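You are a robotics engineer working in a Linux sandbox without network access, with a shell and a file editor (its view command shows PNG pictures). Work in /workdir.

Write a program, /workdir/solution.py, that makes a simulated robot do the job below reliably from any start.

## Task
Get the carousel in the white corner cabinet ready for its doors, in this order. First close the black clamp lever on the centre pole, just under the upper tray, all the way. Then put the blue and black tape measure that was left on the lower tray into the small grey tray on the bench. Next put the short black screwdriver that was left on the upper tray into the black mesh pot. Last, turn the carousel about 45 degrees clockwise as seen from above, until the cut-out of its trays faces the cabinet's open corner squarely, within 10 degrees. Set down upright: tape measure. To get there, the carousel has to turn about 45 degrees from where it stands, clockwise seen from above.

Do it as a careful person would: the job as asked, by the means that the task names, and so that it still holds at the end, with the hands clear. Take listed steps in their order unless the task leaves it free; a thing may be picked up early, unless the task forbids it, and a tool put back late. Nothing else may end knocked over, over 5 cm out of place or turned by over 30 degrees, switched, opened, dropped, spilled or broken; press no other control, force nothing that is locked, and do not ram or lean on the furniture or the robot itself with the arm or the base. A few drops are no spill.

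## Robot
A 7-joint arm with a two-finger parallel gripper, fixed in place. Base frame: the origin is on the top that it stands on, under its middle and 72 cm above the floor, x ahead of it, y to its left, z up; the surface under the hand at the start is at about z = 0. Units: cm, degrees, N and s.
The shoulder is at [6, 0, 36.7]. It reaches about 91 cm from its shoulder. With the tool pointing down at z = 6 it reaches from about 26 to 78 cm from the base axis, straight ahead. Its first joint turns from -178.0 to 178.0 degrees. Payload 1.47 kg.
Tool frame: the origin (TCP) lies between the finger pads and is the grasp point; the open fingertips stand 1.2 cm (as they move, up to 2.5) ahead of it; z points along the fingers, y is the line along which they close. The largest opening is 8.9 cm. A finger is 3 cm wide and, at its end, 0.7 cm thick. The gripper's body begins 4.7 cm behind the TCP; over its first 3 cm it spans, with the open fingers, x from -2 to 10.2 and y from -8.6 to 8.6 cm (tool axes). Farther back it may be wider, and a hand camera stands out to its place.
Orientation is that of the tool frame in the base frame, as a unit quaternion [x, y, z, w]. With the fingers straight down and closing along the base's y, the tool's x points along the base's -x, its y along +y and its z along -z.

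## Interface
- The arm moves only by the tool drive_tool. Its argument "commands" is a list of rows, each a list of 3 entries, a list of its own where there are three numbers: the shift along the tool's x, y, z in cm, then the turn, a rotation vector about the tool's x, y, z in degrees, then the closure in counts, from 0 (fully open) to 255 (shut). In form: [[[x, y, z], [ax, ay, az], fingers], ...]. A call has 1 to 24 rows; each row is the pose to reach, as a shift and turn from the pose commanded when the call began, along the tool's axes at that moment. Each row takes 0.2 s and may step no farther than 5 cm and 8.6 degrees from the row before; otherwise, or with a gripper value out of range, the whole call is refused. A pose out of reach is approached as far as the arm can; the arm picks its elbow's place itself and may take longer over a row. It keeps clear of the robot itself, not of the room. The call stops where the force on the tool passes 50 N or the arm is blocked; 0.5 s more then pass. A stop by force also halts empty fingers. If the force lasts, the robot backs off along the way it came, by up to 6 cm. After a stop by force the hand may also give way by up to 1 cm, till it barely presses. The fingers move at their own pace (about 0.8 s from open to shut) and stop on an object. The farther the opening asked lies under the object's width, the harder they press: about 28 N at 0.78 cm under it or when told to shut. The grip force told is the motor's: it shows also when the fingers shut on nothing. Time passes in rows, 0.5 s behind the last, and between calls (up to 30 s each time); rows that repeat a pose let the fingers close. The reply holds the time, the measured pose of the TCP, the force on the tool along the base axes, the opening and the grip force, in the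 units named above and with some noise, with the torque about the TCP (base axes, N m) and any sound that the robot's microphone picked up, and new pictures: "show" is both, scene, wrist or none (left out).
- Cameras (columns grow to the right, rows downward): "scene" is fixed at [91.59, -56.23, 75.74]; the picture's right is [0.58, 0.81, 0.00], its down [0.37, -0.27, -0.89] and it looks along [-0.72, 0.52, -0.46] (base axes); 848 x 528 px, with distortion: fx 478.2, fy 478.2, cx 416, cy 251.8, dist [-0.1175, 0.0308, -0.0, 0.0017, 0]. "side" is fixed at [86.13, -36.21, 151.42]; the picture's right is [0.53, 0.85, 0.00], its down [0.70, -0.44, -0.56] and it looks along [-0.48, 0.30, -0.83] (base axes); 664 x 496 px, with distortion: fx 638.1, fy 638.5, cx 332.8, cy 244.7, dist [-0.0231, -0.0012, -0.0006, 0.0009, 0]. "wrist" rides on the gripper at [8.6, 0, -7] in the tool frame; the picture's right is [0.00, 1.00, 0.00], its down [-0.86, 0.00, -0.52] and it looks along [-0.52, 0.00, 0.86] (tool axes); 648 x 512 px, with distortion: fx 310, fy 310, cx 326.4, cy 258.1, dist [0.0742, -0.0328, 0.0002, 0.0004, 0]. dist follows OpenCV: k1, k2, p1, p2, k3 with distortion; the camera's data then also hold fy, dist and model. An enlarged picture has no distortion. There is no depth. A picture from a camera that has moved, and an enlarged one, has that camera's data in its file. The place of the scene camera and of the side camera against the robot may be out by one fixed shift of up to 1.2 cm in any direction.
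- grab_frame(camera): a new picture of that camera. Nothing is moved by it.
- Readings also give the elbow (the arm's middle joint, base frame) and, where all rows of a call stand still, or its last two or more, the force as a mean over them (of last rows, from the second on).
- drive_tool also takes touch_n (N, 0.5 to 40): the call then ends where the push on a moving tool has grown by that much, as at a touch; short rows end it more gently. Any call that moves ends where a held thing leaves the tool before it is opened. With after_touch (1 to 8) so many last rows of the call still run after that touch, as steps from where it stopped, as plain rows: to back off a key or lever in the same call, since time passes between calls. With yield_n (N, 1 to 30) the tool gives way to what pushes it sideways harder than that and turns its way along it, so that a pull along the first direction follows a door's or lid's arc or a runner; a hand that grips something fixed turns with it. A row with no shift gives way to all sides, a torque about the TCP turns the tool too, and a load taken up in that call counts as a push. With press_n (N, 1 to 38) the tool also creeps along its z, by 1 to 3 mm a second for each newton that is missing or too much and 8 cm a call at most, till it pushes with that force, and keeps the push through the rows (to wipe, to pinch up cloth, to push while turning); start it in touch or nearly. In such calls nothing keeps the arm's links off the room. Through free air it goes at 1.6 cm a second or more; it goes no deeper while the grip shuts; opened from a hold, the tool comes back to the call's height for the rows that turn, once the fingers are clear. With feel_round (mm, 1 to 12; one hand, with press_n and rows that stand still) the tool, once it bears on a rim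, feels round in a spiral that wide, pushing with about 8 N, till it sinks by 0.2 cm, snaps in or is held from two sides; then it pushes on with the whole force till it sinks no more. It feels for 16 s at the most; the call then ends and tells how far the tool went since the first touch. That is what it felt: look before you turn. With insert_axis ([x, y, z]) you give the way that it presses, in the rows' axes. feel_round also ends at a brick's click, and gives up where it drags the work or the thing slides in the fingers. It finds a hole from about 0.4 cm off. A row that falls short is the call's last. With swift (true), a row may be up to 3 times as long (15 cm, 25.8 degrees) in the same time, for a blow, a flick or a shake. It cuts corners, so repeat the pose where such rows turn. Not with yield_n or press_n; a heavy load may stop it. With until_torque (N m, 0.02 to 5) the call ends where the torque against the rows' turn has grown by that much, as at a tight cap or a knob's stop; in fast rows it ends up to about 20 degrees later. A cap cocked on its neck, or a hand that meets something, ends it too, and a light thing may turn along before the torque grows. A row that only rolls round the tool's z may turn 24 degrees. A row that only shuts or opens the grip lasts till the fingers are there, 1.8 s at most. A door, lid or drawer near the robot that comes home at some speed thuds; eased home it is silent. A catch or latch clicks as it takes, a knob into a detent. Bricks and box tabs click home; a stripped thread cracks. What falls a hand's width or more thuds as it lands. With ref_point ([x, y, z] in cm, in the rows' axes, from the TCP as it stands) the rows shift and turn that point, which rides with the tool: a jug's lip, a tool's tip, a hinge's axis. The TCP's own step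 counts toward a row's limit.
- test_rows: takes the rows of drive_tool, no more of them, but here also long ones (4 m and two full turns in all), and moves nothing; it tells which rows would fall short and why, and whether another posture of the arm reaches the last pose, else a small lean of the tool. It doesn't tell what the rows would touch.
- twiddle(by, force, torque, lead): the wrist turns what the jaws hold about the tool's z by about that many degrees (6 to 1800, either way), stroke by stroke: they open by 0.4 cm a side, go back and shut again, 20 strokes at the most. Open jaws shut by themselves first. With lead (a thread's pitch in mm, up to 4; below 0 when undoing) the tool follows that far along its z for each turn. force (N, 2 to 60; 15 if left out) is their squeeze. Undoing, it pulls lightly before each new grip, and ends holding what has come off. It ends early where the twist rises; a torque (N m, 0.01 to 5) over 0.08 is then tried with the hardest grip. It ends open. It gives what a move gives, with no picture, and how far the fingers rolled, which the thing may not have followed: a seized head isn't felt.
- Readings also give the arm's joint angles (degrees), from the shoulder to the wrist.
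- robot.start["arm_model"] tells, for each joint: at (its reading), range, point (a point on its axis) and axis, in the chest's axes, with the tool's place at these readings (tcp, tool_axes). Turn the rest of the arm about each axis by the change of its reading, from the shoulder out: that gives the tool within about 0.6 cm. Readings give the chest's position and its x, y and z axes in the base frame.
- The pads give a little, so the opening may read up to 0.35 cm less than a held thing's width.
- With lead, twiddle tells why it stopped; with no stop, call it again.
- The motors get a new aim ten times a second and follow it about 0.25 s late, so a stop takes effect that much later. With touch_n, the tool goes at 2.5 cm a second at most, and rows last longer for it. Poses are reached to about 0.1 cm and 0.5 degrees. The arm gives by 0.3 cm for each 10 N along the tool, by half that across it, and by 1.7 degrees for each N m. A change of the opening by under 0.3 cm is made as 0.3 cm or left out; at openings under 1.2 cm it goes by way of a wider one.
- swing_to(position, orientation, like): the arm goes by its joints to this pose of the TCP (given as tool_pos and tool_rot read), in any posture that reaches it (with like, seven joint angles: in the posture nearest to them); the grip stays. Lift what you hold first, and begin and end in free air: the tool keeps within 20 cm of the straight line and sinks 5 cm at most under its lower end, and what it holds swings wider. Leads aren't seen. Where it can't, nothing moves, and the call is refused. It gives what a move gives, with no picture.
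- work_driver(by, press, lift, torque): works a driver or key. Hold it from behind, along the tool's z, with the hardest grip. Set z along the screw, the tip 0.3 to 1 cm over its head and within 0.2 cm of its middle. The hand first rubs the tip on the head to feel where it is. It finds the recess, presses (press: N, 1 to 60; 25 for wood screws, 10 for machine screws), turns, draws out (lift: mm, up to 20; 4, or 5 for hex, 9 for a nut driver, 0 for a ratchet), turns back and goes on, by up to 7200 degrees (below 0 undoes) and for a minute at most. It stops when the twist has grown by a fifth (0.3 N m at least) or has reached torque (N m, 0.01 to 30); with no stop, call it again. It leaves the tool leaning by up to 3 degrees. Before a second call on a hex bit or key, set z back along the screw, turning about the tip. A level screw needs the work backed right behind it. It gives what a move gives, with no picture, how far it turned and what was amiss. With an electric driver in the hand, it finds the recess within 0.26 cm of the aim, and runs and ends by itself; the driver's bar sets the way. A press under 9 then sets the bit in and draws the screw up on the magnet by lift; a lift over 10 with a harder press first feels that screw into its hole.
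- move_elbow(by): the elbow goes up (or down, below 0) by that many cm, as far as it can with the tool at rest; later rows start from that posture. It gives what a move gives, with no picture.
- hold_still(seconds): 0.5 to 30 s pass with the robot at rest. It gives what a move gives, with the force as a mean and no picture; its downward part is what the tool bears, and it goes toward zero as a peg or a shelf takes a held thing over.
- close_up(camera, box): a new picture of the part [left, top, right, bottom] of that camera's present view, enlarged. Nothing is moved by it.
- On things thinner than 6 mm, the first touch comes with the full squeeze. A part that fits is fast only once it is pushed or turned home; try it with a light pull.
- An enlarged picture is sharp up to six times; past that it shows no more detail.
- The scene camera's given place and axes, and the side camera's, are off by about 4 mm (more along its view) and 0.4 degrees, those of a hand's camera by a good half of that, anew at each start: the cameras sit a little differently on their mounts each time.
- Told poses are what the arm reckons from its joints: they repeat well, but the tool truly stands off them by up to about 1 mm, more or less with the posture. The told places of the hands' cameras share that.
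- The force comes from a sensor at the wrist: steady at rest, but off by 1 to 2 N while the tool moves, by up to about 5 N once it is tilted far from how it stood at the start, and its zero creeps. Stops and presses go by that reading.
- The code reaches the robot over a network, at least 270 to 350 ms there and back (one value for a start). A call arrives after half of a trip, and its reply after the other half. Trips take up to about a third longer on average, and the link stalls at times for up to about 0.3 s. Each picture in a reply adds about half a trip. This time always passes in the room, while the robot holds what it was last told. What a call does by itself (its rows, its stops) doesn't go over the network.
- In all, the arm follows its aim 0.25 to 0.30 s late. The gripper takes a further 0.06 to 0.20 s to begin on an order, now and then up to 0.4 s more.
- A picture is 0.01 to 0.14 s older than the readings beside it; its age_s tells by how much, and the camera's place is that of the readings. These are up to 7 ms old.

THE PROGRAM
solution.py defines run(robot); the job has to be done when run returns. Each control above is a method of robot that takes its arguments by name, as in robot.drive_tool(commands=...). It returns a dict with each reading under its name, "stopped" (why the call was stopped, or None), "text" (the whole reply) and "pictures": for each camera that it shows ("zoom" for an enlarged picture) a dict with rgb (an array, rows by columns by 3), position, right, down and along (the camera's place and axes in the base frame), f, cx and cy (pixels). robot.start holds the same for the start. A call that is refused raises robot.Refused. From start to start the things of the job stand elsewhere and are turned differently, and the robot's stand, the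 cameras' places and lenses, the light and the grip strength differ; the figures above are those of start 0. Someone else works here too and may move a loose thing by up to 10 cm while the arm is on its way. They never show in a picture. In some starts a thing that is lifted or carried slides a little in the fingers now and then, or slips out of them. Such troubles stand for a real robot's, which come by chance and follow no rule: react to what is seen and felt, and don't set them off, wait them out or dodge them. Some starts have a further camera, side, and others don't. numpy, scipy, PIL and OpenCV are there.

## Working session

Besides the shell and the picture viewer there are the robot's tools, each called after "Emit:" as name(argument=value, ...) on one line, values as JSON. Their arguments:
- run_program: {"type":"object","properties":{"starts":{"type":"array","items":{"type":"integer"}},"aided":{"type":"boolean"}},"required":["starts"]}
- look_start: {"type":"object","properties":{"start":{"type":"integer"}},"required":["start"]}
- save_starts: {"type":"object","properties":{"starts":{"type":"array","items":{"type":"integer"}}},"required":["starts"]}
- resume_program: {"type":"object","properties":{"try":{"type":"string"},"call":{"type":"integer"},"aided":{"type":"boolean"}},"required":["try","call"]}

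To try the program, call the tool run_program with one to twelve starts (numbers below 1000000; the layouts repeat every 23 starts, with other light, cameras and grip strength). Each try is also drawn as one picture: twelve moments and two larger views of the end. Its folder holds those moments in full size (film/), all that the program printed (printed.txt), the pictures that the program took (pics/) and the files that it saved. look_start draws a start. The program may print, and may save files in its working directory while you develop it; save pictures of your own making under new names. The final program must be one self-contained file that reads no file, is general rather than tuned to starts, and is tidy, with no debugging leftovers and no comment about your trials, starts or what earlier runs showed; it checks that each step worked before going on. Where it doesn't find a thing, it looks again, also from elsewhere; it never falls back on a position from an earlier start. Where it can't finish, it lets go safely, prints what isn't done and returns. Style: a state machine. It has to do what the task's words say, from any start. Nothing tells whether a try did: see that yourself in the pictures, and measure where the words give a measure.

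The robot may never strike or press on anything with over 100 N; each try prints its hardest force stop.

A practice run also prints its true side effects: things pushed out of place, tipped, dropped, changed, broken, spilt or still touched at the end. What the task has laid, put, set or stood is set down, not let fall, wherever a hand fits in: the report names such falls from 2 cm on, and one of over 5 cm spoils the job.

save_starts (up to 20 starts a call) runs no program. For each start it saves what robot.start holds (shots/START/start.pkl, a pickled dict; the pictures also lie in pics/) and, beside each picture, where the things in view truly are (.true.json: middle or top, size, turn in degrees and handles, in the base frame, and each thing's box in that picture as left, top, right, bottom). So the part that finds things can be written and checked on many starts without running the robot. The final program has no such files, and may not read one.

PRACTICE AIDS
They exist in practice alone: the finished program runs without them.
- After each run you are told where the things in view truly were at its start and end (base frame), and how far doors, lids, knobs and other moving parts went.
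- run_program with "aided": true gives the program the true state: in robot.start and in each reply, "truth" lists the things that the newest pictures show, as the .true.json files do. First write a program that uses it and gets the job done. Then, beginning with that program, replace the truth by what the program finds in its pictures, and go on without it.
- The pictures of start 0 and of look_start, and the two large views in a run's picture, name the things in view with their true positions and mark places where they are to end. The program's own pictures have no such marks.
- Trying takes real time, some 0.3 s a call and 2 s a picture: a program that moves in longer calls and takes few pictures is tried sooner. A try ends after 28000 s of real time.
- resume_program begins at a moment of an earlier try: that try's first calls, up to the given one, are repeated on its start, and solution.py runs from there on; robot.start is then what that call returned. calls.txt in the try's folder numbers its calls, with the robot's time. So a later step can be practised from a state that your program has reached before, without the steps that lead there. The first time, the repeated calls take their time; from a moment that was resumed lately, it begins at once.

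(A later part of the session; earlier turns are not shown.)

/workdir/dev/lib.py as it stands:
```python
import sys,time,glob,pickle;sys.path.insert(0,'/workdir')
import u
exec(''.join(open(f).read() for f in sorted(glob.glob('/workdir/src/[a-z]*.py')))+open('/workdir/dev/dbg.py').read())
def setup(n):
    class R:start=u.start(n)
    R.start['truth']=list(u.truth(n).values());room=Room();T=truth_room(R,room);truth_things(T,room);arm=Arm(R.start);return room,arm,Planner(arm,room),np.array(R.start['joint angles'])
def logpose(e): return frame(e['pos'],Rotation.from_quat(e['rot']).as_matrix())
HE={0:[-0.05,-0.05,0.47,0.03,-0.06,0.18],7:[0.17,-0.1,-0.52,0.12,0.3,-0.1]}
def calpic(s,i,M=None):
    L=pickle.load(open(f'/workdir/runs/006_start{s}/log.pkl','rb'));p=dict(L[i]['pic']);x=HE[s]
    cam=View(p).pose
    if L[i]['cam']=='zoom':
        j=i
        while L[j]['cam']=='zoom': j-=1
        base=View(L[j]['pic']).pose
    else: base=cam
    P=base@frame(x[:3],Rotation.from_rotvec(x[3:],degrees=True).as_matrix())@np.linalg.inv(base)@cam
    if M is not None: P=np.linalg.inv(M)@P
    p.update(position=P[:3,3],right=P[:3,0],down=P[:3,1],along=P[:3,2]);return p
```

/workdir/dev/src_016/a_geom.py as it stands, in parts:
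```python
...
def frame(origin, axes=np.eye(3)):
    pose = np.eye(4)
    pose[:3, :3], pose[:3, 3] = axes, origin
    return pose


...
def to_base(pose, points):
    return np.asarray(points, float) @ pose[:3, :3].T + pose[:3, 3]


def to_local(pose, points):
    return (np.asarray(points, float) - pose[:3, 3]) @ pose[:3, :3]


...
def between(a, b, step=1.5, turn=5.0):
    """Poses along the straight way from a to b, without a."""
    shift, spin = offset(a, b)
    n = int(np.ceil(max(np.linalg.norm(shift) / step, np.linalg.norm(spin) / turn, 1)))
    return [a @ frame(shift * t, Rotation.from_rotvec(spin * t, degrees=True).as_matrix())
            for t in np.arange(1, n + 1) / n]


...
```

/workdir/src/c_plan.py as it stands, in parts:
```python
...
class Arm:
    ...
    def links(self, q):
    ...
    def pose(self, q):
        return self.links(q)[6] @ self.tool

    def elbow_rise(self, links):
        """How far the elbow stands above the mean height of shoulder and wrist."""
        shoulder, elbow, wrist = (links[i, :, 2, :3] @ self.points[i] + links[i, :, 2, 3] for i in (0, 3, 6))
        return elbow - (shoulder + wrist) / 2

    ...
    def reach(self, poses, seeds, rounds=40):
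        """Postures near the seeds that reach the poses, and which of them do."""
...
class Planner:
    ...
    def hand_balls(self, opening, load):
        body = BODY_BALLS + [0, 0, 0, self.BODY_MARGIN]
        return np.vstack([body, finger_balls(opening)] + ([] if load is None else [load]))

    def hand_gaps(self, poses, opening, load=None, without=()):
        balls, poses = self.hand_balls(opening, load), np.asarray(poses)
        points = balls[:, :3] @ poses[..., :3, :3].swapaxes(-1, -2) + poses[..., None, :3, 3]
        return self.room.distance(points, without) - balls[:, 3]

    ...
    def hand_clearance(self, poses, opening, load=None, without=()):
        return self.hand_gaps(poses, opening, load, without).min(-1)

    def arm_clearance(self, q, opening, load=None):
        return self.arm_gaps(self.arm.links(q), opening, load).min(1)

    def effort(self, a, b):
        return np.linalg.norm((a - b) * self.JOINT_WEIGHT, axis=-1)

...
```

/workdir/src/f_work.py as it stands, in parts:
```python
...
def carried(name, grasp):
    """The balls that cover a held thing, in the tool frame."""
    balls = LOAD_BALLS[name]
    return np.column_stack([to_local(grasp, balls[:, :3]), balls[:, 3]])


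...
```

Emit:
run_program(starts=[2,3,12,4,6,8,13,14], aided=true)

```text
start 2: the program ran to its end; ended at 316 s after 161 calls; force stops 0; side effects: none; picture: runs/017_start2/film.png
truly, at the start (base frame, cm): tray clamp lever middle [17.7, 59.4, 30.8], turned to 70.0 degrees (shut 0.0, open 70.0); tape measure middle [21.5, 50.6, 12.7], turned -78.0 degrees; grey fittings tray top [19.5, -29.5, 0.3], turned 139.0 degrees; stubby screwdriver middle [23.8, 39.8, 42.6], turned -58.0 degrees; pen pot middle [10.9, -18.5, 4.9], turned -169.0 degrees; carousel middle [22.4, 67.8, 16.2], turned to 45.0 degrees (shut 0.0, open 360.0); upper left door holder middle [27.7, 44.7, 82.1], turned to 18.0 degrees (shut 0.0, open 19.0)
truly, at the end (base frame, cm): tray clamp lever middle [20.2, 66.0, 31.4], turned to 0.0 degrees (shut 0.0, open 70.0); tape measure middle [21.2, -27.6, 3.7], turned -42.0 degrees; grey fittings tray top [19.5, -29.5, 0.3], turned 139.0 degrees; stubby screwdriver middle [10.2, -19.3, 5.1], turned 46.0 degrees; pen pot middle [10.9, -18.6, 4.9], turned -169.0 degrees; carousel middle [24.5, 68.9, 16.2], turned to 0.1 degrees (shut 0.0, open 360.0); upper right door holder middle [37.8, 48.2, 82.1], turned to 0.2 degrees (shut 0.0, open 19.0); upper left door holder middle [11.7, 48.1, 82.1], turned to 0.2 degrees (shut 0.0, open 19.0)
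truly, parts that move: tray clamp lever turns from 0 (shut) to 70 (open) degrees: 70 at the start, 0 to 70 on the way, 0 at the end; carousel turns from 0 (shut) to 360 (open) degrees: 45 at the start, 0.1 to 45 on the way, 0.1 at the end; upper left door holder turns from 0 (shut) to 19 (open) degrees: 18 at the start, 0.2 to 18 on the way, 0.2 at the end; upper right door holder turns from 0 (shut) to 19 (open) degrees: 18 at the start, 0.2 to 18 on the way, 0.2 at the end; upper carousel tray slides from 0 (shut) to 120 (open) mm: -70 at the start, -70 to -70 on the way, -70 at the end; screwdriver reverse button slides from 0 (shut) to 3 (open) mm: -0 at the start, -0 to -0 on the way, -0 at the end; screwdriver forward button slides from 0 (shut) to 3 (open) mm: -0 at the start, -0 to -0 on the way, -0 at the end; screwdriver bit holder turns from 0 (shut) to 360 (open) degrees: 0 at the start, 0 to 0 on the way, 0 at the end
The job is done.

start 3: the program ran to its end; ended at 321 s after 155 calls; force stops 0; side effects: none; picture: runs/017_start3/film.png
truly, at the start (base frame, cm): tray clamp lever middle [14.2, 63.0, 30.8], turned to 70.0 degrees (shut 0.0, open 70.0); tape measure middle [7.9, 37.8, 12.7], turned 74.0 degrees; grey fittings tray top [32.5, -36.6, 0.3], turned 107.0 degrees; stubby screwdriver middle [19.4, 51.6, 42.6], turned 70.0 degrees; pen pot middle [19.0, -20.0, 4.9], turned 139.0 degrees; carousel middle [18.9, 71.3, 16.2], turned to 45.0 degrees (shut 0.0, open 360.0)
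truly, at the end (base frame, cm): tray clamp lever middle [16.7, 69.5, 31.4], turned to 0.0 degrees (shut 0.0, open 70.0); tape measure middle [31.4, -33.9, 3.7], turned 30.0 degrees; grey fittings tray top [32.4, -36.3, 0.3], turned 108.0 degrees; stubby screwdriver middle [17.9, -20.2, 5.2], turned 15.0 degrees; pen pot middle [19.0, -20.0, 4.9], turned 139.0 degrees; carousel middle [21.0, 72.4, 16.2], turned to -0.1 degrees (shut 0.0, open 360.0)
truly, parts that move: tray clamp lever turns from 0 (shut) to 70 (open) degrees: 70 at the start, -0 to 70 on the way, 0 at the end; carousel turns from 0 (shut) to 360 (open) degrees: 45 at the start, -0.1 to 45 on the way, -0.1 at the end; upper left door holder turns from 0 (shut) to 19 (open) degrees: 18 at the start, 0.1 to 18 on the way, 0.1 at the end; upper carousel tray slides from 0 (shut) to 120 (open) mm: -70 at the start, -70 to -70 on the way, -70 at the end; screwdriver reverse button slides from 0 (shut) to 3 (open) mm: -0 at the start, -0 to -0 on the way, -0 at the end; screwdriver forward button slides from 0 (shut) to 3 (open) mm: -0 at the start, -0 to -0 on the way, -0 at the end; lower left door holder turns from 0 (shut) to 19 (open) degrees: 18 at the start, 0.1 to 18 on the way, 0.1 at the end; screwdriver bit holder turns from 0 (shut) to 360 (open) degrees: 0 at the start, 0 to 0 on the way, 0 at the end
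  setback: a swing was stopped: the arm was blocked (forearm on something outside); the commanded pose is now the measured one
  setback: the hand met something on its way in
  setback: the hand met something on its way in
    inhand [ 0.61 -0.1   0.77] !!! slid
The job is done.

start 12: the program ran to its end; ended at 302 s after 138 calls; force stops 0; side effects: none; picture: runs/017_start12/film.png
truly, at the start (base frame, cm): tray clamp lever middle [14.2, 63.0, 30.8], turned to 70.0 degrees (shut 0.0, open 70.0); tape measure middle [14.1, 56.3, 12.7], turned 178.0 degrees; grey fittings tray top [28.8, -38.2, 0.3], turned 69.0 degrees; stubby screwdriver middle [6.4, 42.9, 42.6], turned 167.0 degrees; pen pot middle [14.6, -21.1, 4.9], turned -68.0 degrees; carousel middle [18.9, 71.3, 16.2], turned to 45.0 degrees (shut 0.0, open 360.0)
truly, at the end (base frame, cm): tray clamp lever middle [25.4, 71.0, 31.4], turned to 0.1 degrees (shut 0.0, open 70.0); tape measure middle [28.7, -38.1, 3.7], turned -21.0 degrees; grey fittings tray top [28.9, -38.2, 0.3], turned 69.0 degrees; stubby screwdriver middle [44.2, 89.1, 42.6], turned -33.0 degrees; pen pot middle [14.6, -21.1, 4.9], turned -68.0 degrees; carousel middle [22.7, 66.6, 16.2], turned to 205.1 degrees (shut 0.0, open 360.0); upper carousel tray middle [23.2, 65.2, 40.0], slid to -7.0 (shut 0.0, open 12.0); upper left door holder middle [25.6, 90.1, 82.1], turned to 18.0 degrees (shut 0.0, open 19.0)
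truly, parts that move: tray clamp lever turns from 0 (shut) to 70 (open) degrees: 70 at the start, 0.1 to 70 on the way, 0.1 at the end; carousel turns from 0 (shut) to 360 (open) degrees: 45 at the start, 45 to 205.1 on the way, 205.1 at the end; upper left door holder turns from 0 (shut) to 19 (open) degrees: 18 at the start, 18 to 18 on the way, 18 at the end; upper carousel tray slides from 0 (shut) to 120 (open) mm: -70 at the start, -70 to -70 on the way, -70 at the end; screwdriver reverse button slides from 0 (shut) to 3 (open) mm: -0 at the start, -0 to -0 on the way, -0 at the end; lower left door holder turns from 0 (shut) to 19 (open) degrees: 18 at the start, 18 to 18 on the way, 18 at the end; screwdriver forward button slides from 0 (shut) to 3 (open) mm: -0 at the start, -0 to -0 on the way, -0 at the end; screwdriver bit holder turns from 0 (shut) to 360 (open) degrees: 0 at the start, 0 to 0 on the way, 0 at the end
  setback: no way was found to move the driver
  setback: no way was found to move the driver
  setback: no way was found to move the driver
  setback: no way was found to move the driver
  setback: no way was found to move the driver
  setback: no way was found to move the driver
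  setback: no way was found to move the driver
  setback: no way was found to move the driver
Not done: putting the screwdriver into the pot; turning the carousel square

start 4: the program ran to its end; ended at 934 s after 415 calls; force stops 0; side effects: tape tipped; picture: runs/017_start4/film.png
truly, at the start (base frame, cm): tray clamp lever middle [14.2, 63.0, 30.8], turned to 70.0 degrees (shut 0.0, open 70.0); tape measure middle [10.1, 45.4, 12.7], turned 169.0 degrees; grey fittings tray top [35.0, -33.1, 0.3], turned -145.0 degrees; stubby screwdriver middle [11.9, 53.2, 42.6], turned 104.0 degrees; pen pot middle [18.3, -22.3, 4.9], turned -67.0 degrees; carousel middle [18.8, 71.3, 16.2], turned to 45.0 degrees (shut 0.0, open 360.0); upper left door holder middle [24.1, 48.3, 82.1], turned to 18.0 degrees (shut 0.0, open 19.0); upper carousel tray middle [18.0, 72.5, 40.0], slid to -7.0 (shut 0.0, open 12.0)
truly, at the end (base frame, cm): tray clamp lever middle [19.2, 65.2, 31.4], turned to 0.0 degrees (shut 0.0, open 70.0); tape measure middle [33.8, -30.9, 3.8], turned -51.0 degrees; grey fittings tray top [35.0, -33.1, 0.3], turned -145.0 degrees; stubby screwdriver middle [18.7, 50.8, 42.6], turned 126.0 degrees; pen pot middle [18.3, -22.3, 4.9], turned -67.0 degrees; carousel middle [18.2, 70.3, 16.2], turned to 67.4 degrees (shut 0.0, open 360.0); screwdriver reverse button middle [14.0, 15.3, 4.3], slid to -0.0 (shut 0.0, open 0.3); lower left door holder middle [31.9, 51.0, 5.4], turned to 18.0 degrees (shut 0.0, open 19.0); cordless screwdriver middle [15.9, 13.9, 2.1], turned 53.0 degrees; hex key middle [36.1, 26.2, 0.3], turned -25.0 degrees; screwdriver battery middle [22.0, 9.3, 2.1], turned 53.0 degrees; upper carousel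 tray middle [17.0, 71.0, 40.0], slid to -7.0 (shut 0.0, open 12.0)
truly, parts that move: tray clamp lever turns from 0 (shut) to 70 (open) degrees: 70 at the start, -0 to 70 on the way, 0 at the end; carousel turns from 0 (shut) to 360 (open) degrees: 45 at the start, 44.7 to 67.4 on the way, 67.4 at the end; upper left door holder turns from 0 (shut) to 19 (open) degrees: 18 at the start, 18 to 18 on the way, 18 at the end; upper carousel tray slides from 0 (shut) to 120 (open) mm: -70 at the start, -70 to -70 on the way, -70 at the end; upper right door holder turns from 0 (shut) to 19 (open) degrees: 18 at the start, 18 to 18 on the way, 18 at the end; screwdriver reverse button slides from 0 (shut) to 3 (open) mm: -0 at the start, -0 to -0 on the way, -0 at the end; lower left door holder turns from 0 (shut) to 19 (open) degrees: 18 at the start, 18 to 18 on the way, 18 at the end; screwdriver forward button slides from 0 (shut) to 3 (open) mm: -0 at the start, -0 to -0 on the way, -0 at the end
    inhand [2.5  0.05 1.66] !!! slid
  setback: the tape was not found
  setback: the tape was not found
  setback: the tape was not found
  setback: the tape was not found
  setback: the tape was not found
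  setback: the tape was not found
  setback: the tape was not found
Not done: putting the tape measure into the grey tray; putting the screwdriver into the pot; turning the carousel square

start 6: the program ran to its end; ended at 296 s after 145 calls; force stops 0; side effects: none; picture: runs/017_start6/film.png
truly, at the start (base frame, cm): tray clamp lever middle [14.2, 63.0, 30.8], turned to 70.0 degrees (shut 0.0, open 70.0); tape measure middle [17.5, 45.9, 12.7], turned -132.0 degrees; grey fittings tray top [30.3, -36.7, 0.3], turned -17.0 degrees; stubby screwdriver middle [18.9, 52.1, 42.6], turned 124.0 degrees; pen pot middle [13.0, -22.1, 4.9], turned -176.0 degrees; carousel middle [18.8, 71.3, 16.2], turned to 45.0 degrees (shut 0.0, open 360.0); upper left door holder middle [24.1, 48.3, 82.1], turned to 18.0 degrees (shut 0.0, open 19.0)
truly, at the end (base frame, cm): tray clamp lever middle [16.7, 69.5, 31.4], turned to 0.0 degrees (shut 0.0, open 70.0); tape measure middle [29.0, -36.2, 3.7], turned -91.0 degrees; grey fittings tray top [30.3, -36.7, 0.3], turned -17.0 degrees; stubby screwdriver middle [12.5, -21.2, 5.1], turned -58.0 degrees; pen pot middle [13.0, -22.0, 4.9], turned -176.0 degrees; carousel middle [21.0, 72.4, 16.2], turned to 0.1 degrees (shut 0.0, open 360.0); upper left door holder middle [8.2, 51.7, 82.1], turned to 0.2 degrees (shut 0.0, open 19.0); upper right door holder middle [34.3, 51.7, 82.1], turned to 0.2 degrees (shut 0.0, open 19.0)
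truly, parts that move: tray clamp lever turns from 0 (shut) to 70 (open) degrees: 70 at the start, 0 to 70 on the way, 0 at the end; carousel turns from 0 (shut) to 360 (open) degrees: 45 at the start, 0.1 to 45 on the way, 0.1 at the end; upper left door holder turns from 0 (shut) to 19 (open) degrees: 18 at the start, 0.2 to 18 on the way, 0.2 at the end; upper carousel tray slides from 0 (shut) to 120 (open) mm: -70 at the start, -70 to -70 on the way, -70 at the end; screwdriver reverse button slides from 0 (shut) to 3 (open) mm: -0 at the start, -0 to -0 on the way, -0 at the end; screwdriver forward button slides from 0 (shut) to 3 (open) mm: -0 at the start, -0 to -0 on the way, -0 at the end; lower left door holder turns from 0 (shut) to 19 (open) degrees: 18 at the start, 0.2 to 18 on the way, 0.2 at the end; screwdriver bit holder turns from 0 (shut) to 360 (open) degrees: 0 at the start, 0 to 0 on the way, 0 at the end
The job is done.

start 8: the program ran to its end; ended at 317 s after 152 calls; force stops 0; side effects: none; picture: runs/017_start8/film.png
truly, at the start (base frame, cm): tray clamp lever middle [14.2, 63.0, 30.8], turned to 70.0 degrees (shut 0.0, open 70.0); tape measure middle [10.0, 48.6, 12.7], turned -54.0 degrees; grey fittings tray top [29.3, -37.6, 0.3], turned 42.0 degrees; stubby screwdriver middle [17.9, 40.4, 42.6], turned -3.0 degrees; pen pot middle [20.2, -24.4, 4.9], turned 171.0 degrees; carousel middle [18.8, 71.3, 16.2], turned to 45.0 degrees (shut 0.0, open 360.0); upper left door holder middle [24.1, 48.3, 82.1], turned to 18.0 degrees (shut 0.0, open 19.0)
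truly, at the end (base frame, cm): tray clamp lever middle [16.7, 69.5, 31.4], turned to 0.0 degrees (shut 0.0, open 70.0); tape measure middle [29.3, -37.6, 3.7], turned 42.0 degrees; grey fittings tray top [29.3, -37.6, 0.3], turned 42.0 degrees; stubby screwdriver middle [20.2, -24.4, 3.8], turned -175.0 degrees; pen pot middle [20.3, -24.5, 4.9], turned 171.0 degrees; carousel middle [21.0, 72.4, 16.2], turned to 0.1 degrees (shut 0.0, open 360.0); upper right door holder middle [34.3, 51.7, 82.1], turned to 0.1 degrees (shut 0.0, open 19.0); upper left door holder middle [8.2, 51.7, 82.1], turned to 0.1 degrees (shut 0.0, open 19.0)
truly, parts that move: tray clamp lever turns from 0 (shut) to 70 (open) degrees: 70 at the start, 0 to 70 on the way, 0 at the end; carousel turns from 0 (shut) to 360 (open) degrees: 45 at the start, 0.1 to 45 on the way, 0.1 at the end; upper left door holder turns from 0 (shut) to 19 (open) degrees: 18 at the start, 0.1 to 18 on the way, 0.1 at the end; upper carousel tray slides from 0 (shut) to 120 (open) mm: -70 at the start, -70 to -70 on the way, -70 at the end; screwdriver reverse button slides from 0 (shut) to 3 (open) mm: -0 at the start, -0 to -0 on the way, -0 at the end; lower left door holder turns from 0 (shut) to 19 (open) degrees: 18 at the start, 0.1 to 18 on the way, 0.1 at the end; screwdriver bit holder turns from 0 (shut) to 360 (open) degrees: 0 at the start, 0 to 0 on the way, 0 at the end; lower right door holder turns from 0 (shut) to 19 (open) degrees: 18 at the start, 0.1 to 18 on the way, 0.1 at the end
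The job is done.

start 13: the program ran to its end; ended at 308 s after 150 calls; force stops 0; side effects: none; picture: runs/017_start13/film.png
truly, at the start (base frame, cm): tray clamp lever middle [10.7, 66.5, 30.8], turned to 70.0 degrees (shut 0.0, open 70.0); tape measure middle [10.7, 41.8, 12.7], turned -12.0 degrees; grey fittings tray top [26.0, -32.9, 0.3], turned 98.0 degrees; stubby screwdriver middle [7.6, 47.7, 42.6], turned 141.0 degrees; pen pot middle [10.5, -20.2, 4.9], turned 115.0 degrees; carousel middle [15.3, 74.9, 16.2], turned to 45.0 degrees (shut 0.0, open 360.0)
truly, at the end (base frame, cm): tray clamp lever middle [13.2, 73.1, 31.4], turned to 0.0 degrees (shut 0.0, open 70.0); tape measure middle [25.9, -32.9, 3.7], turned 8.0 degrees; grey fittings tray top [26.0, -32.9, 0.3], turned 98.0 degrees; stubby screwdriver middle [9.6, -19.7, 5.2], turned -21.0 degrees; pen pot middle [10.5, -20.2, 4.9], turned 115.0 degrees; carousel middle [17.5, 75.9, 16.2], turned to 0.1 degrees (shut 0.0, open 360.0); upper left door holder middle [4.6, 55.2, 82.1], turned to 0.1 degrees (shut 0.0, open 19.0)
truly, parts that move: tray clamp lever turns from 0 (shut) to 70 (open) degrees: 70 at the start, 0 to 70 on the way, 0 at the end; carousel turns from 0 (shut) to 360 (open) degrees: 45 at the start, 0.1 to 45 on the way, 0.1 at the end; upper left door holder turns from 0 (shut) to 19 (open) degrees: 18 at the start, 0.1 to 18 on the way, 0.1 at the end; upper carousel tray slides from 0 (shut) to 120 (open) mm: -70 at the start, -70 to -70 on the way, -70 at the end; screwdriver reverse button slides from 0 (shut) to 3 (open) mm: -0 at the start, -0 to -0 on the way, -0 at the end; lower left door holder turns from 0 (shut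) to 19 (open) degrees: 18 at the start, 0.1 to 18 on the way, 0.1 at the end; screwdriver bit holder turns from 0 (shut) to 360 (open) degrees: 0 at the start, 0 to 0 on the way, 0 at the end; lower right door holder turns from 0 (shut) to 19 (open) degrees: 18 at the start, 18 to 18 on the way, 18 at the end
The job is done.

start 14: the program ran to its end; ended at 395 s after 180 calls; force stops 0; side effects: none; picture: runs/017_start14/film.png
truly, at the start (base frame, cm): tray clamp lever middle [54.6, 39.5, 30.8], turned to 70.0 degrees (shut 0.0, open 70.0); tape measure middle [40.8, 25.3, 12.7], turned 117.0 degrees; grey fittings tray top [4.3, -44.1, 0.3], turned 27.0 degrees; stubby screwdriver middle [43.0, 33.0, 42.6], turned -170.0 degrees; pen pot middle [4.7, -22.3, 4.9], turned -160.0 degrees; carousel middle [63.8, 42.1, 16.2], turned to 45.0 degrees (shut 0.0, open 360.0); upper left door holder middle [51.2, 22.0, 82.1], turned to 18.0 degrees (shut 0.0, open 19.0)
truly, at the end (base frame, cm): tray clamp lever middle [59.5, 39.4, 31.4], turned to 0.0 degrees (shut 0.0, open 70.0); tape measure middle [4.4, -43.9, 3.7], turned 119.0 degrees; grey fittings tray top [4.3, -44.1, 0.3], turned 27.0 degrees; stubby screwdriver middle [41.1, 34.0, 42.6], turned 174.0 degrees; pen pot middle [4.7, -22.3, 4.9], turned -160.0 degrees; carousel middle [63.9, 42.1, 16.2], turned to 43.4 degrees (shut 0.0, open 360.0); upper carousel tray middle [64.1, 43.5, 40.0], slid to -7.0 (shut 0.0, open 12.0); upper left door holder middle [50.8, 22.4, 82.1], turned to 18.0 degrees (shut 0.0, open 19.0)
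truly, parts that move: tray clamp lever turns from 0 (shut) to 70 (open) degrees: 70 at the start, -0 to 70 on the way, 0 at the end; carousel turns from 0 (shut) to 360 (open) degrees: 45 at the start, 43.4 to 45 on the way, 43.4 at the end; upper left door holder turns from 0 (shut) to 19 (open) degrees: 18 at the start, 18 to 18 on the way, 18 at the end; upper carousel tray slides from 0 (shut) to 120 (open) mm: -70 at the start, -70 to -70 on the way, -70 at the end; screwdriver reverse button slides from 0 (shut) to 3 (open) mm: -0 at the start, -0 to -0 on the way, -0 at the end; lower left door holder turns from 0 (shut) to 19 (open) degrees: 18 at the start, 18 to 18 on the way, 18 at the end; screwdriver bit holder turns from 0 (shut) to 360 (open) degrees: 0 at the start, 0 to 0 on the way, 0 at the end; lower right door holder turns from 0 (shut) to 19 (open) degrees: 18 at the start, 18 to 18 on the way, 18 at the end
  setback: the held thing left the fingers
  setback: the fingers did not close on the driver as expected
  setback: the fingers did not close on the driver as expected
  setback: the fingers did not close on the driver as expected
  setback: the fingers did not close on the driver as expected
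  setback: the fingers did not close on the driver as expected
  setback: the fingers did not close on the driver as expected
  setback: the fingers did not close on the driver as expected
Not done: putting the screwdriver into the pot; turning the carousel square
```

```bash
cd /workdir; grep -n -B7 -A22 'arm was blocked' runs/017_start3/full.txt | cut -c1-170 | head -56; echo; grep -n 'cab \[' runs/017_start12/full.txt | awk '{print $1,$(NF)}' | tr '\n' ' '
```

```text
37-  #28 swing 42.6 [48, -8, -39, 157, -35, -12, -39] dev 10.0 [49.89, 15.25, 26.5] 0.0 [-0.1, 0.0, 0.6]  
38-  #29 swing 44.2 [35, 8, -17, 154, -53, -30, -28] dev 2.0 [42.93, 27.53, 21.16] 0.0 [0.2, -0.3, 0.5]  
39-  #30 swing 46.5 [36, 23, -2, 146, -69, -44, -34] dev 1.7 [28.17, 40.08, 18.51] 0.0 [0.5, -0.3, 0.8]  
40-  #31 swing 48.4 [36, 27, 1, 144, -74, -45, -37] dev 0.4 [24.83, 40.96, 16.83] 0.0 [0.5, -0.2, 0.0]  
41-  #32 swing 49.7 [30, 37, 11, 134, -83, -43, -47] dev 1.3 [20.77, 44.32, 15.36] 0.0 [0.6, -0.2, -0.1]  
42-  #33 swing 51.0 [23, 50, 28, 123, -99, -36, -49] dev 0.2 [14.71, 48.58, 14.61] 0.0 [0.4, -0.4, 0.2]  
43-  #34 swing 52.4 [16, 63, 45, 111, -114, -29, -51] dev 1.9 [13.36, 54.09, 17.84] 0.0 [0.1, -0.7, 0.4]  
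44:  #35 swing 53.9 [13, 82, 66, 103, -130, -30, -51] dev 31.7 [8.35, 56.89, 27.34] 0.0 [0.3, -0.5, -0.3] the arm was blocked (forearm on something outside); the commande
45-  #36 hold_ 55.3 0 [8.36, 56.85, 27.28] F [0.5, -0.8, 0.1] w 0.0 20.4  
46:  setback: a swing was stopped: the arm was blocked (forearm on something outside); the commanded pose is now the measured one
47-lever: close_lever
48-  #37 drive 56.4 1 [8.36, 56.85, 27.28] F [0.3, -0.6, -0.1] w 0.0 20.8  
49-  #38 swing 60.3 [23, 63, 46, 108, -103, -44, -64] dev 1.1 [7.57, 56.74, 27.3] 0.0 [0.7, -0.4, 0.1]  
50-  #39 swing 61.5 [22, 66, 49, 107, -107, -42, -62] dev 0.9 [6.92, 56.69, 27.47] 0.0 [0.5, -0.3, 0.4]  
51-  #40 swing 62.6 [20, 69, 52, 107, -111, -40, -60] dev 0.9 [6.48, 56.78, 27.83] 0.0 [0.5, -0.5, 0.6]  
52-  #41 swing 63.7 [19, 72, 56, 106, -115, -38, -58] dev 2.7 [6.4, 56.92, 28.34] 0.0 [0.7, -0.6, 0.5]  
53-  #42 swing 65.0 [12, 84, 69, 102, -132, -29, -50] dev 1.7 [8.72, 58.44, 31.22] 0.0 [0.6, -0.5, 0.3]  
54-  #43 drive 70.7 24 [15.23, 64.36, 26.77] F [0.3, -0.7, 0.6] w 0.0 19.9  
55-  #44 drive 73.5 10 [17.45, 66.33, 27.55] F [-1.3, -2.9, 0.2] w 0.0 20.3  ['heard: click']
56-  #45 drive 75.2 4 [14.34, 63.5, 27.65] F [0.7, -0.6, 0.7] w 0.0 20.2  
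57-lever: check_lever
58-  #46 swing 78.8 [10, 67, 52, 110, -138, -57, -35] dev 1.6 [7.91, 43.2, 27.8] 0.0 [0.3, -0.3, 0.8]  
59-  #47 swing 80.1 [-1, 58, 49, 123, -143, -62, -29] dev 1.8 [9.29, 33.14, 27.89] 0.0 [0.8, -0.4, 0.5]  
60-  #48 swing 81.3 [-5, 55, 47, 126, -144, -64, -27] dev 2.4 [10.54, 30.57, 27.52] 0.0 [0.6, -0.4, -0.1]  
61-  #49 swing 82.6 [-9, 52, 44, 126, -145, -65, -25] dev 2.4 [13.98, 29.06, 26.66] 0.0 [0.3, -0.3, 0.3]  
62-  #50 swing 84.8 [-16, 44, 32, 112, -143, -69, -14] dev 3.0 [31.72, 25.18, 25.36] 0.0 [0.5, -0.3, 0.4]  
63-  #51 drive 86.6 1 [31.68, 25.19, 25.38] F [0.3, -0.4, 0.1] w 8.88 0.1  
64-    study False
65-    cab [20.98 69.5 ] yaw -89.84 turn 44.75 mount [-0.01 -0.11  0.25 -0.15  0.17 -0.29] true [21.2, 69.3] 39.8
66-    lever 1.5
67-tape: pick
68-    study False

3: 45.0 6: 45.0 9: 45.0 10: 45.0 14: 45.0 23: 45.0 25: 45.0 28: 45.0 31: 45.0 56: 45.2 60: 45.2 97: 205.1 
```

```bash
cd /workdir/dev; cat > m1.py <<'EOF'
from lib import *
np.set_printoptions(precision=1,suppress=True,linewidth=200)
r=sys.argv[1];n=int(r.split('start')[1]);room,arm,pl,q0=setup(n%23)
M=pickle.load(open(f'../runs/{r}/moves.pkl','rb'));a,b=int(sys.argv[2]),int(sys.argv[3]);prev=None
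for k,name,args,rep in M:
    q=np.array(rep['joint angles'])
    if a<=k<=b:
        o=f'{k} {name[:5]} t{rep["t"]} {q} elbow {np.array(rep["elbow"])} tcp {np.array(rep["tool_pos"])} F {rep["contact_force"]} room arm {pl.arm_clearance(q,rep["grip_width"])[0]+1.5:.1f} hand {pl.hand_clearance(arm.pose(q),rep["grip_width"])[0]:.1f}'
        if name=='swing_to':
            like=np.array(args['like']);kept=arm.reach(arm.pose(like)[0],prev)[0][0]
            o+=f'\n     like {like} rise {arm.elbow_rise(arm.links(like))[0]:.1f} kept {kept}'
        print(o,(rep['stopped'] or '')[:40])
    prev=q
EOF
python m1.py 017_start3 33 38; sed -n 56,98p ../runs/017_start12/full.txt | cut -c1-150
```

```text
33 swing t51.0 [ 22.8  49.7  28.2 122.8 -98.5 -35.7 -49.1] elbow [28.4 12.1 52.1] tcp [14.7 48.6 14.6] F [0.4, -0.4, 0.2] room arm 3.4 hand 3.0
     like [ 23.   49.9  28.  122.6 -98.7 -35.9 -48.9] rise 22.3 kept [ 34.8  46.2  15.8 123.1 -91.7 -44.6 -50.6] 
34 swing t52.4 [  16.8   62.1   43.3  111.1 -112.2  -29.8  -52.5] elbow [31.5 11.4 47. ] tcp [13.4 54.1 17.8] F [0.1, -0.7, 0.4] room arm 3.8 hand 5.2
     like [  15.9   63.    44.6  110.8 -114.1  -28.7  -51.2] rise 16.2 kept [ 25.7  55.7  32.4 113.  -99.2 -38.5 -59.8] 
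35 swing t53.9 [ 25.1  60.4  42.6 109.3 -98.7 -46.6 -66.2] elbow [29.3 14.8 47.8] tcp [ 8.3 56.9 27.3] F [0.3, -0.5, -0.3] room arm -1.1 hand 1.3
     like [  12.9   82.1   66.4  103.1 -130.4  -30.2  -50.6] rise 5.1 kept [  17.4   72.5   56.7  106.4 -110.7  -38.4  -64.6] the arm was blocked (forearm on somethin
36 hold_ t55.3 [ 25.   60.5  42.6 109.4 -98.7 -46.6 -66.3] elbow [29.3 14.8 47.8] tcp [ 8.4 56.9 27.3] F [0.5, -0.8, 0.1] room arm -1.0 hand 1.4 
37 drive t56.4 [ 25.   60.5  42.6 109.4 -98.7 -46.6 -66.3] elbow [29.3 14.8 47.8] tcp [ 8.4 56.9 27.3] F [0.3, -0.6, -0.1] room arm -1.0 hand 1.4 
38 swing t60.3 [  23.8   62.8   45.1  108.7 -101.7  -45.1  -64.6] elbow [29.9 14.6 46.8] tcp [ 7.6 56.7 27.3] F [0.7, -0.4, 0.1] room arm -0.5 hand 2.0
     like [  23.4   63.4   45.9  108.4 -102.8  -44.4  -64.3] rise 13.7 kept [ 26.   61.1  42.6 108.7 -99.6 -47.4 -65.5] 
    cab [21.09 69.28] yaw -89.80 turn 44.80 mount [ 0.18  0.13 -0.26 -0.08  0.24  0.  ] true [21.2, 69.3] 45.2
    lever 0.5
tape: pick
    study True
    cab [21.09 69.29] yaw -89.80 turn 44.80 mount [ 0.18  0.12 -0.27 -0.09  0.23  0.  ] true [21.2, 69.3] 45.2
    spot tape [14.  56.4 12.8] 178 score 0.93 err [-0.17  0.14  0.05] yaw 0.3 tilt 1
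    grasp w 7.0 twist 0 flat True lean 60 cam 1.0 staged False 16.6s
  #49 drive 105.5 1 [28.68, 26.46, 25.3] F [0.7, -1.5, -0.5] w 8.88 0.1  
  #50 swing 109.4 [-28, 69, 48, 144, -137, -27, 36] dev 4.4 [11.22, 33.41, 19.35] 8.88 [1.3, -1.7, -0.7]  
  #51 swing 111.8 [-27, 81, 59, 148, -142, -4, 56] dev 5.7 [6.7, 38.42, 19.33] 8.88 [1.1, -1.9, -0.6]  
  #52 swing 113.3 [-25, 85, 64, 147, -149, 12, 63] dev 4.8 [7.64, 42.37, 17.82] 8.88 [0.9, -1.5, -0.4]  
  #53 swing 115.0 [-18, 91, 69, 145, -165, 42, 71] dev 1.3 [13.82, 48.71, 15.11] 8.88 [1.2, -1.6, -0.5]  
    spot tape [14.  56.2 12.8] 177 score 0.78 err [-0.17 -0.06  0.05] yaw -1.3 tilt 1
  #55 drive 119.8 8 [14.01, 55.45, 13.88] F [1.4, -1.7, 0.0] w 8.88 0.1  
  #56 drive 121.8 1 [14.02, 55.44, 13.9] F [1.3, -1.8, -0.1] w 7.2 27.8  
  #57 drive 123.5 4 [13.91, 55.52, 15.89] F [1.4, -1.4, -3.2] w 7.2 27.7  
tape: place
  #58 swing 129.3 [-37, 88, 78, 144, -151, 47, 76] dev 0.4 [32.87, 43.73, 18.96] 7.2 [1.5, -1.3, -2.7]  
  #59 swing 131.1 [-68, 81, 82, 155, -141, 48, 83] dev 0.5 [42.54, 27.0, 19.78] 7.2 [1.3, -0.9, -2.9]  
  #60 swing 132.7 [-84, 76, 81, 151, -137, 69, 104] dev 1.8 [52.57, 2.54, 14.74] 7.2 [0.7, -0.2, -2.4]  
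  #61 swing 134.4 [-101, 71, 80, 147, -132, 90, 125] dev 3.1 [46.75, -24.0, 14.12] 7.2 [0.1, -0.1, -2.2]  
  #62 swing 135.8 [-109, 67, 76, 145, -125, 108, 140] dev 4.0 [32.5, -36.23, 13.75] 7.2 [-0.4, -0.3, -2.5]  
  #63 swing 137.1 [-110, 67, 75, 144, -124, 111, 143] dev 4.7 [29.15, -37.59, 13.84] 7.2 [0.2, 0.2, -2.4]  
  #65 drive 140.0 7 [36.26, -30.55, 16.8] F [-0.3, 0.2, -2.7] w 7.2 27.6  
    spot bin [ 28.7 -38.1   0. ] 69 score 0.74 err [-0.08  0.07  0.  ] yaw 0.2 tilt None
    inhand [-0.1   0.07  0.22] 
  #67 drive 143.1 8 [29.13, -37.61, 13.79] F [0.2, 0.5, -2.6] w 7.2 27.2  
  #68 drive 144.5 2 [29.07, -37.4, 13.85] F [0.0, -0.2, -2.6] w 7.2 27.6  
  #69 drive 148.8 17 [28.93, -37.47, 6.21] F [-0.3, -0.1, -2.4] w 7.2 28.0  
  #70 drive 151.6 18 [29.0, -37.43, 5.34] F [-0.4, 0.3, -2.5] w 7.2 27.7 stopped in row 9: the force on the tool changed by as much a 
  #71 drive 152.9 1 [28.91, -37.37, 5.32] F [0.1, 0.0, 0.2] w 8.64 0.0  
  #72 drive 156.1 11 [29.06, -37.41, 13.8] F [0.1, 0.0, -0.2] w 8.64 0.2  
tape: check_placed
  #73 swing 158.4 [-105, 64, 91, 119, -77, 103, 111] dev 3.6 [36.46, -31.82, 20.33] 8.64 [-0.1, -0.1, -0.1]  
  #74 drive 159.6 1 [36.46, -31.82, 20.32] F [0.1, -0.2, -0.2] w 8.64 0.1  
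    in bin True
    spot tape [ 28.4 -38.1   3.4] -22 score 0.83 err [-0.3  -0.01 -0.35] yaw -0.6 tilt 1
driver: pick
  #78 swing 166.5 [-100, 54, 118, 120, -28, 85, 11] dev 0.2 [44.31, 1.57, 40.4] 8.64 [0.6, -0.8, -0.1]  
  #79 swing 169.4 [-94, 47, 148, 120, 19, 70, -88] dev 4.9 [24.83, 29.88, 61.86] 8.64 [1.2, -1.2, -0.4]  
    study True
    cab [21.09 69.29] yaw -89.80 turn 104.80 mount [ 0.17  0.13 -0.24 -0.07  0.25 -0.  ] true [21.2, 69.3] 205.1
  #83 swing 178.9 [-83, 25, 145, 111, 29, 62, -59] dev 3.4 [23.35, 43.71, 59.59] 8.64 [1.3, -1.4, 0.0]  
```

```bash
cd /workdir/dev; cat > m2.py <<'EOF'
from lib import *
np.set_printoptions(precision=1,suppress=True,linewidth=200)
r=sys.argv[1];n=int(r.split('start')[1]);room,arm,pl,q0=setup(n%23);room.lever_opening=0
M=pickle.load(open(f'../runs/{r}/moves.pkl','rb'));a,b=int(sys.argv[2]),int(sys.argv[3]);prev=None;name_=sys.argv[4];P=room.things.pop(name_);load=None;pp=None
for k,name,args,rep in M:
    q=np.array(rep['joint angles']);pose=frame(rep['tool_pos'],Rotation.from_quat(rep['tool_rot']).as_matrix())
    if a<=k<=b:
        if rep['grasp_force']>10 and load is None and rep['grip_width']>1: load=carried(name_,np.linalg.inv(P)@pose)
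        if rep['grasp_force']<10: load=None
        line=np.linspace(prev,q,25);w=rep['grip_width']
        G=pl.hand_gaps(arm.pose(line),w,load);A=pl.arm_clearance(line,w,load)+1.5
        i,j=np.unravel_index(G.argmin(),G.shape);B=pl.hand_balls(w,load)[j]
        st=pl.hand_clearance(np.array(between(pp,pose,0.5,2)),w,load).min()
        print(k,name[:5],'arm %.1f hand %.1f at %d/25'%(A.min(),G.min(),i),B,'cab',to_local(room.cabinet,to_base(arm.pose(line[i])[0],B[:3])),'straight %.1f'%st,'effort %.0f'%pl.effort(prev,q))
    prev=q;pp=pose
EOF
python m2.py 017_start12 50 60 tape; ls ../runs/017_start12/film; grep -n 'sound\|hear' ../runs/017_start12/calls.txt | head; sed -n 56,62p ../runs/017_start12/calls.txt | cut -c1-200
```

```text
50 swing arm 6.2 hand 2.4 at 14/25 [-1.2 -4.8  0.9  0.4] cab [41.3 -5.7 16.5] straight 2.7 effort 55
51 swing arm 7.6 hand 2.3 at 15/25 [-4.2  0.  -8.8  2.4] cab [41.5 -8.9 18.2] straight 2.5 effort 26
52 swing arm 6.7 hand 2.0 at 14/25 [-4.2  0.  -8.8  2.4] cab [ 37.8 -10.8  18.4] straight 2.2 effort 15
53 swing arm 4.0 hand 2.3 at 7/25 [ -4.2   0.  -10.8   2.4] cab [36.3 -9.6 18. ] straight 2.5 effort 24
55 drive arm 4.0 hand 2.6 at 24/25 [-1.2 -4.8  0.9  0.4] cab [ 13.5 -12.   12.4] straight 2.6 effort 20
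56 drive arm 4.8 hand -0.1 at 0/25 [-2.6  3.3  4.   0.3] cab [11.9 -3.8  9.6] straight -0.0 effort 0
57 drive arm 3.0 hand -0.1 at 0/25 [-2.6  3.3  4.   0.3] cab [11.9 -3.7  9.6] straight 0.4 effort 4
58 swing arm 1.2 hand -0.7 at 15/25 [-2.1  2.   2.3  1.6] cab [20.1  7.5 14.9] straight -0.8 effort 40
59 swing arm 2.2 hand 0.1 at 14/25 [1.2 3.9 1.4 0.4] cab [36.5 22.6 19.2] straight 0.9 effort 40
60 swing arm 5.1 hand 2.1 at 1/25 [ 1.2 -3.9  1.4  0.4] cab [38.8 21.8 20.3] straight 1.2 effort 25
00_0s.png
01_13s.png
02_31s.png
03_54s.png
04_75s.png
05_105s.png
06_129s.png
07_153s.png
08_181s.png
09_218s.png
10_267s.png
11_302s.png
56 121.8 s drive_tool
57 123.5 s drive_tool
58 129.3 s swing_to
59 131.1 s swing_to
60 132.7 s swing_to
61 134.4 s swing_to
62 135.8 s swing_to
```

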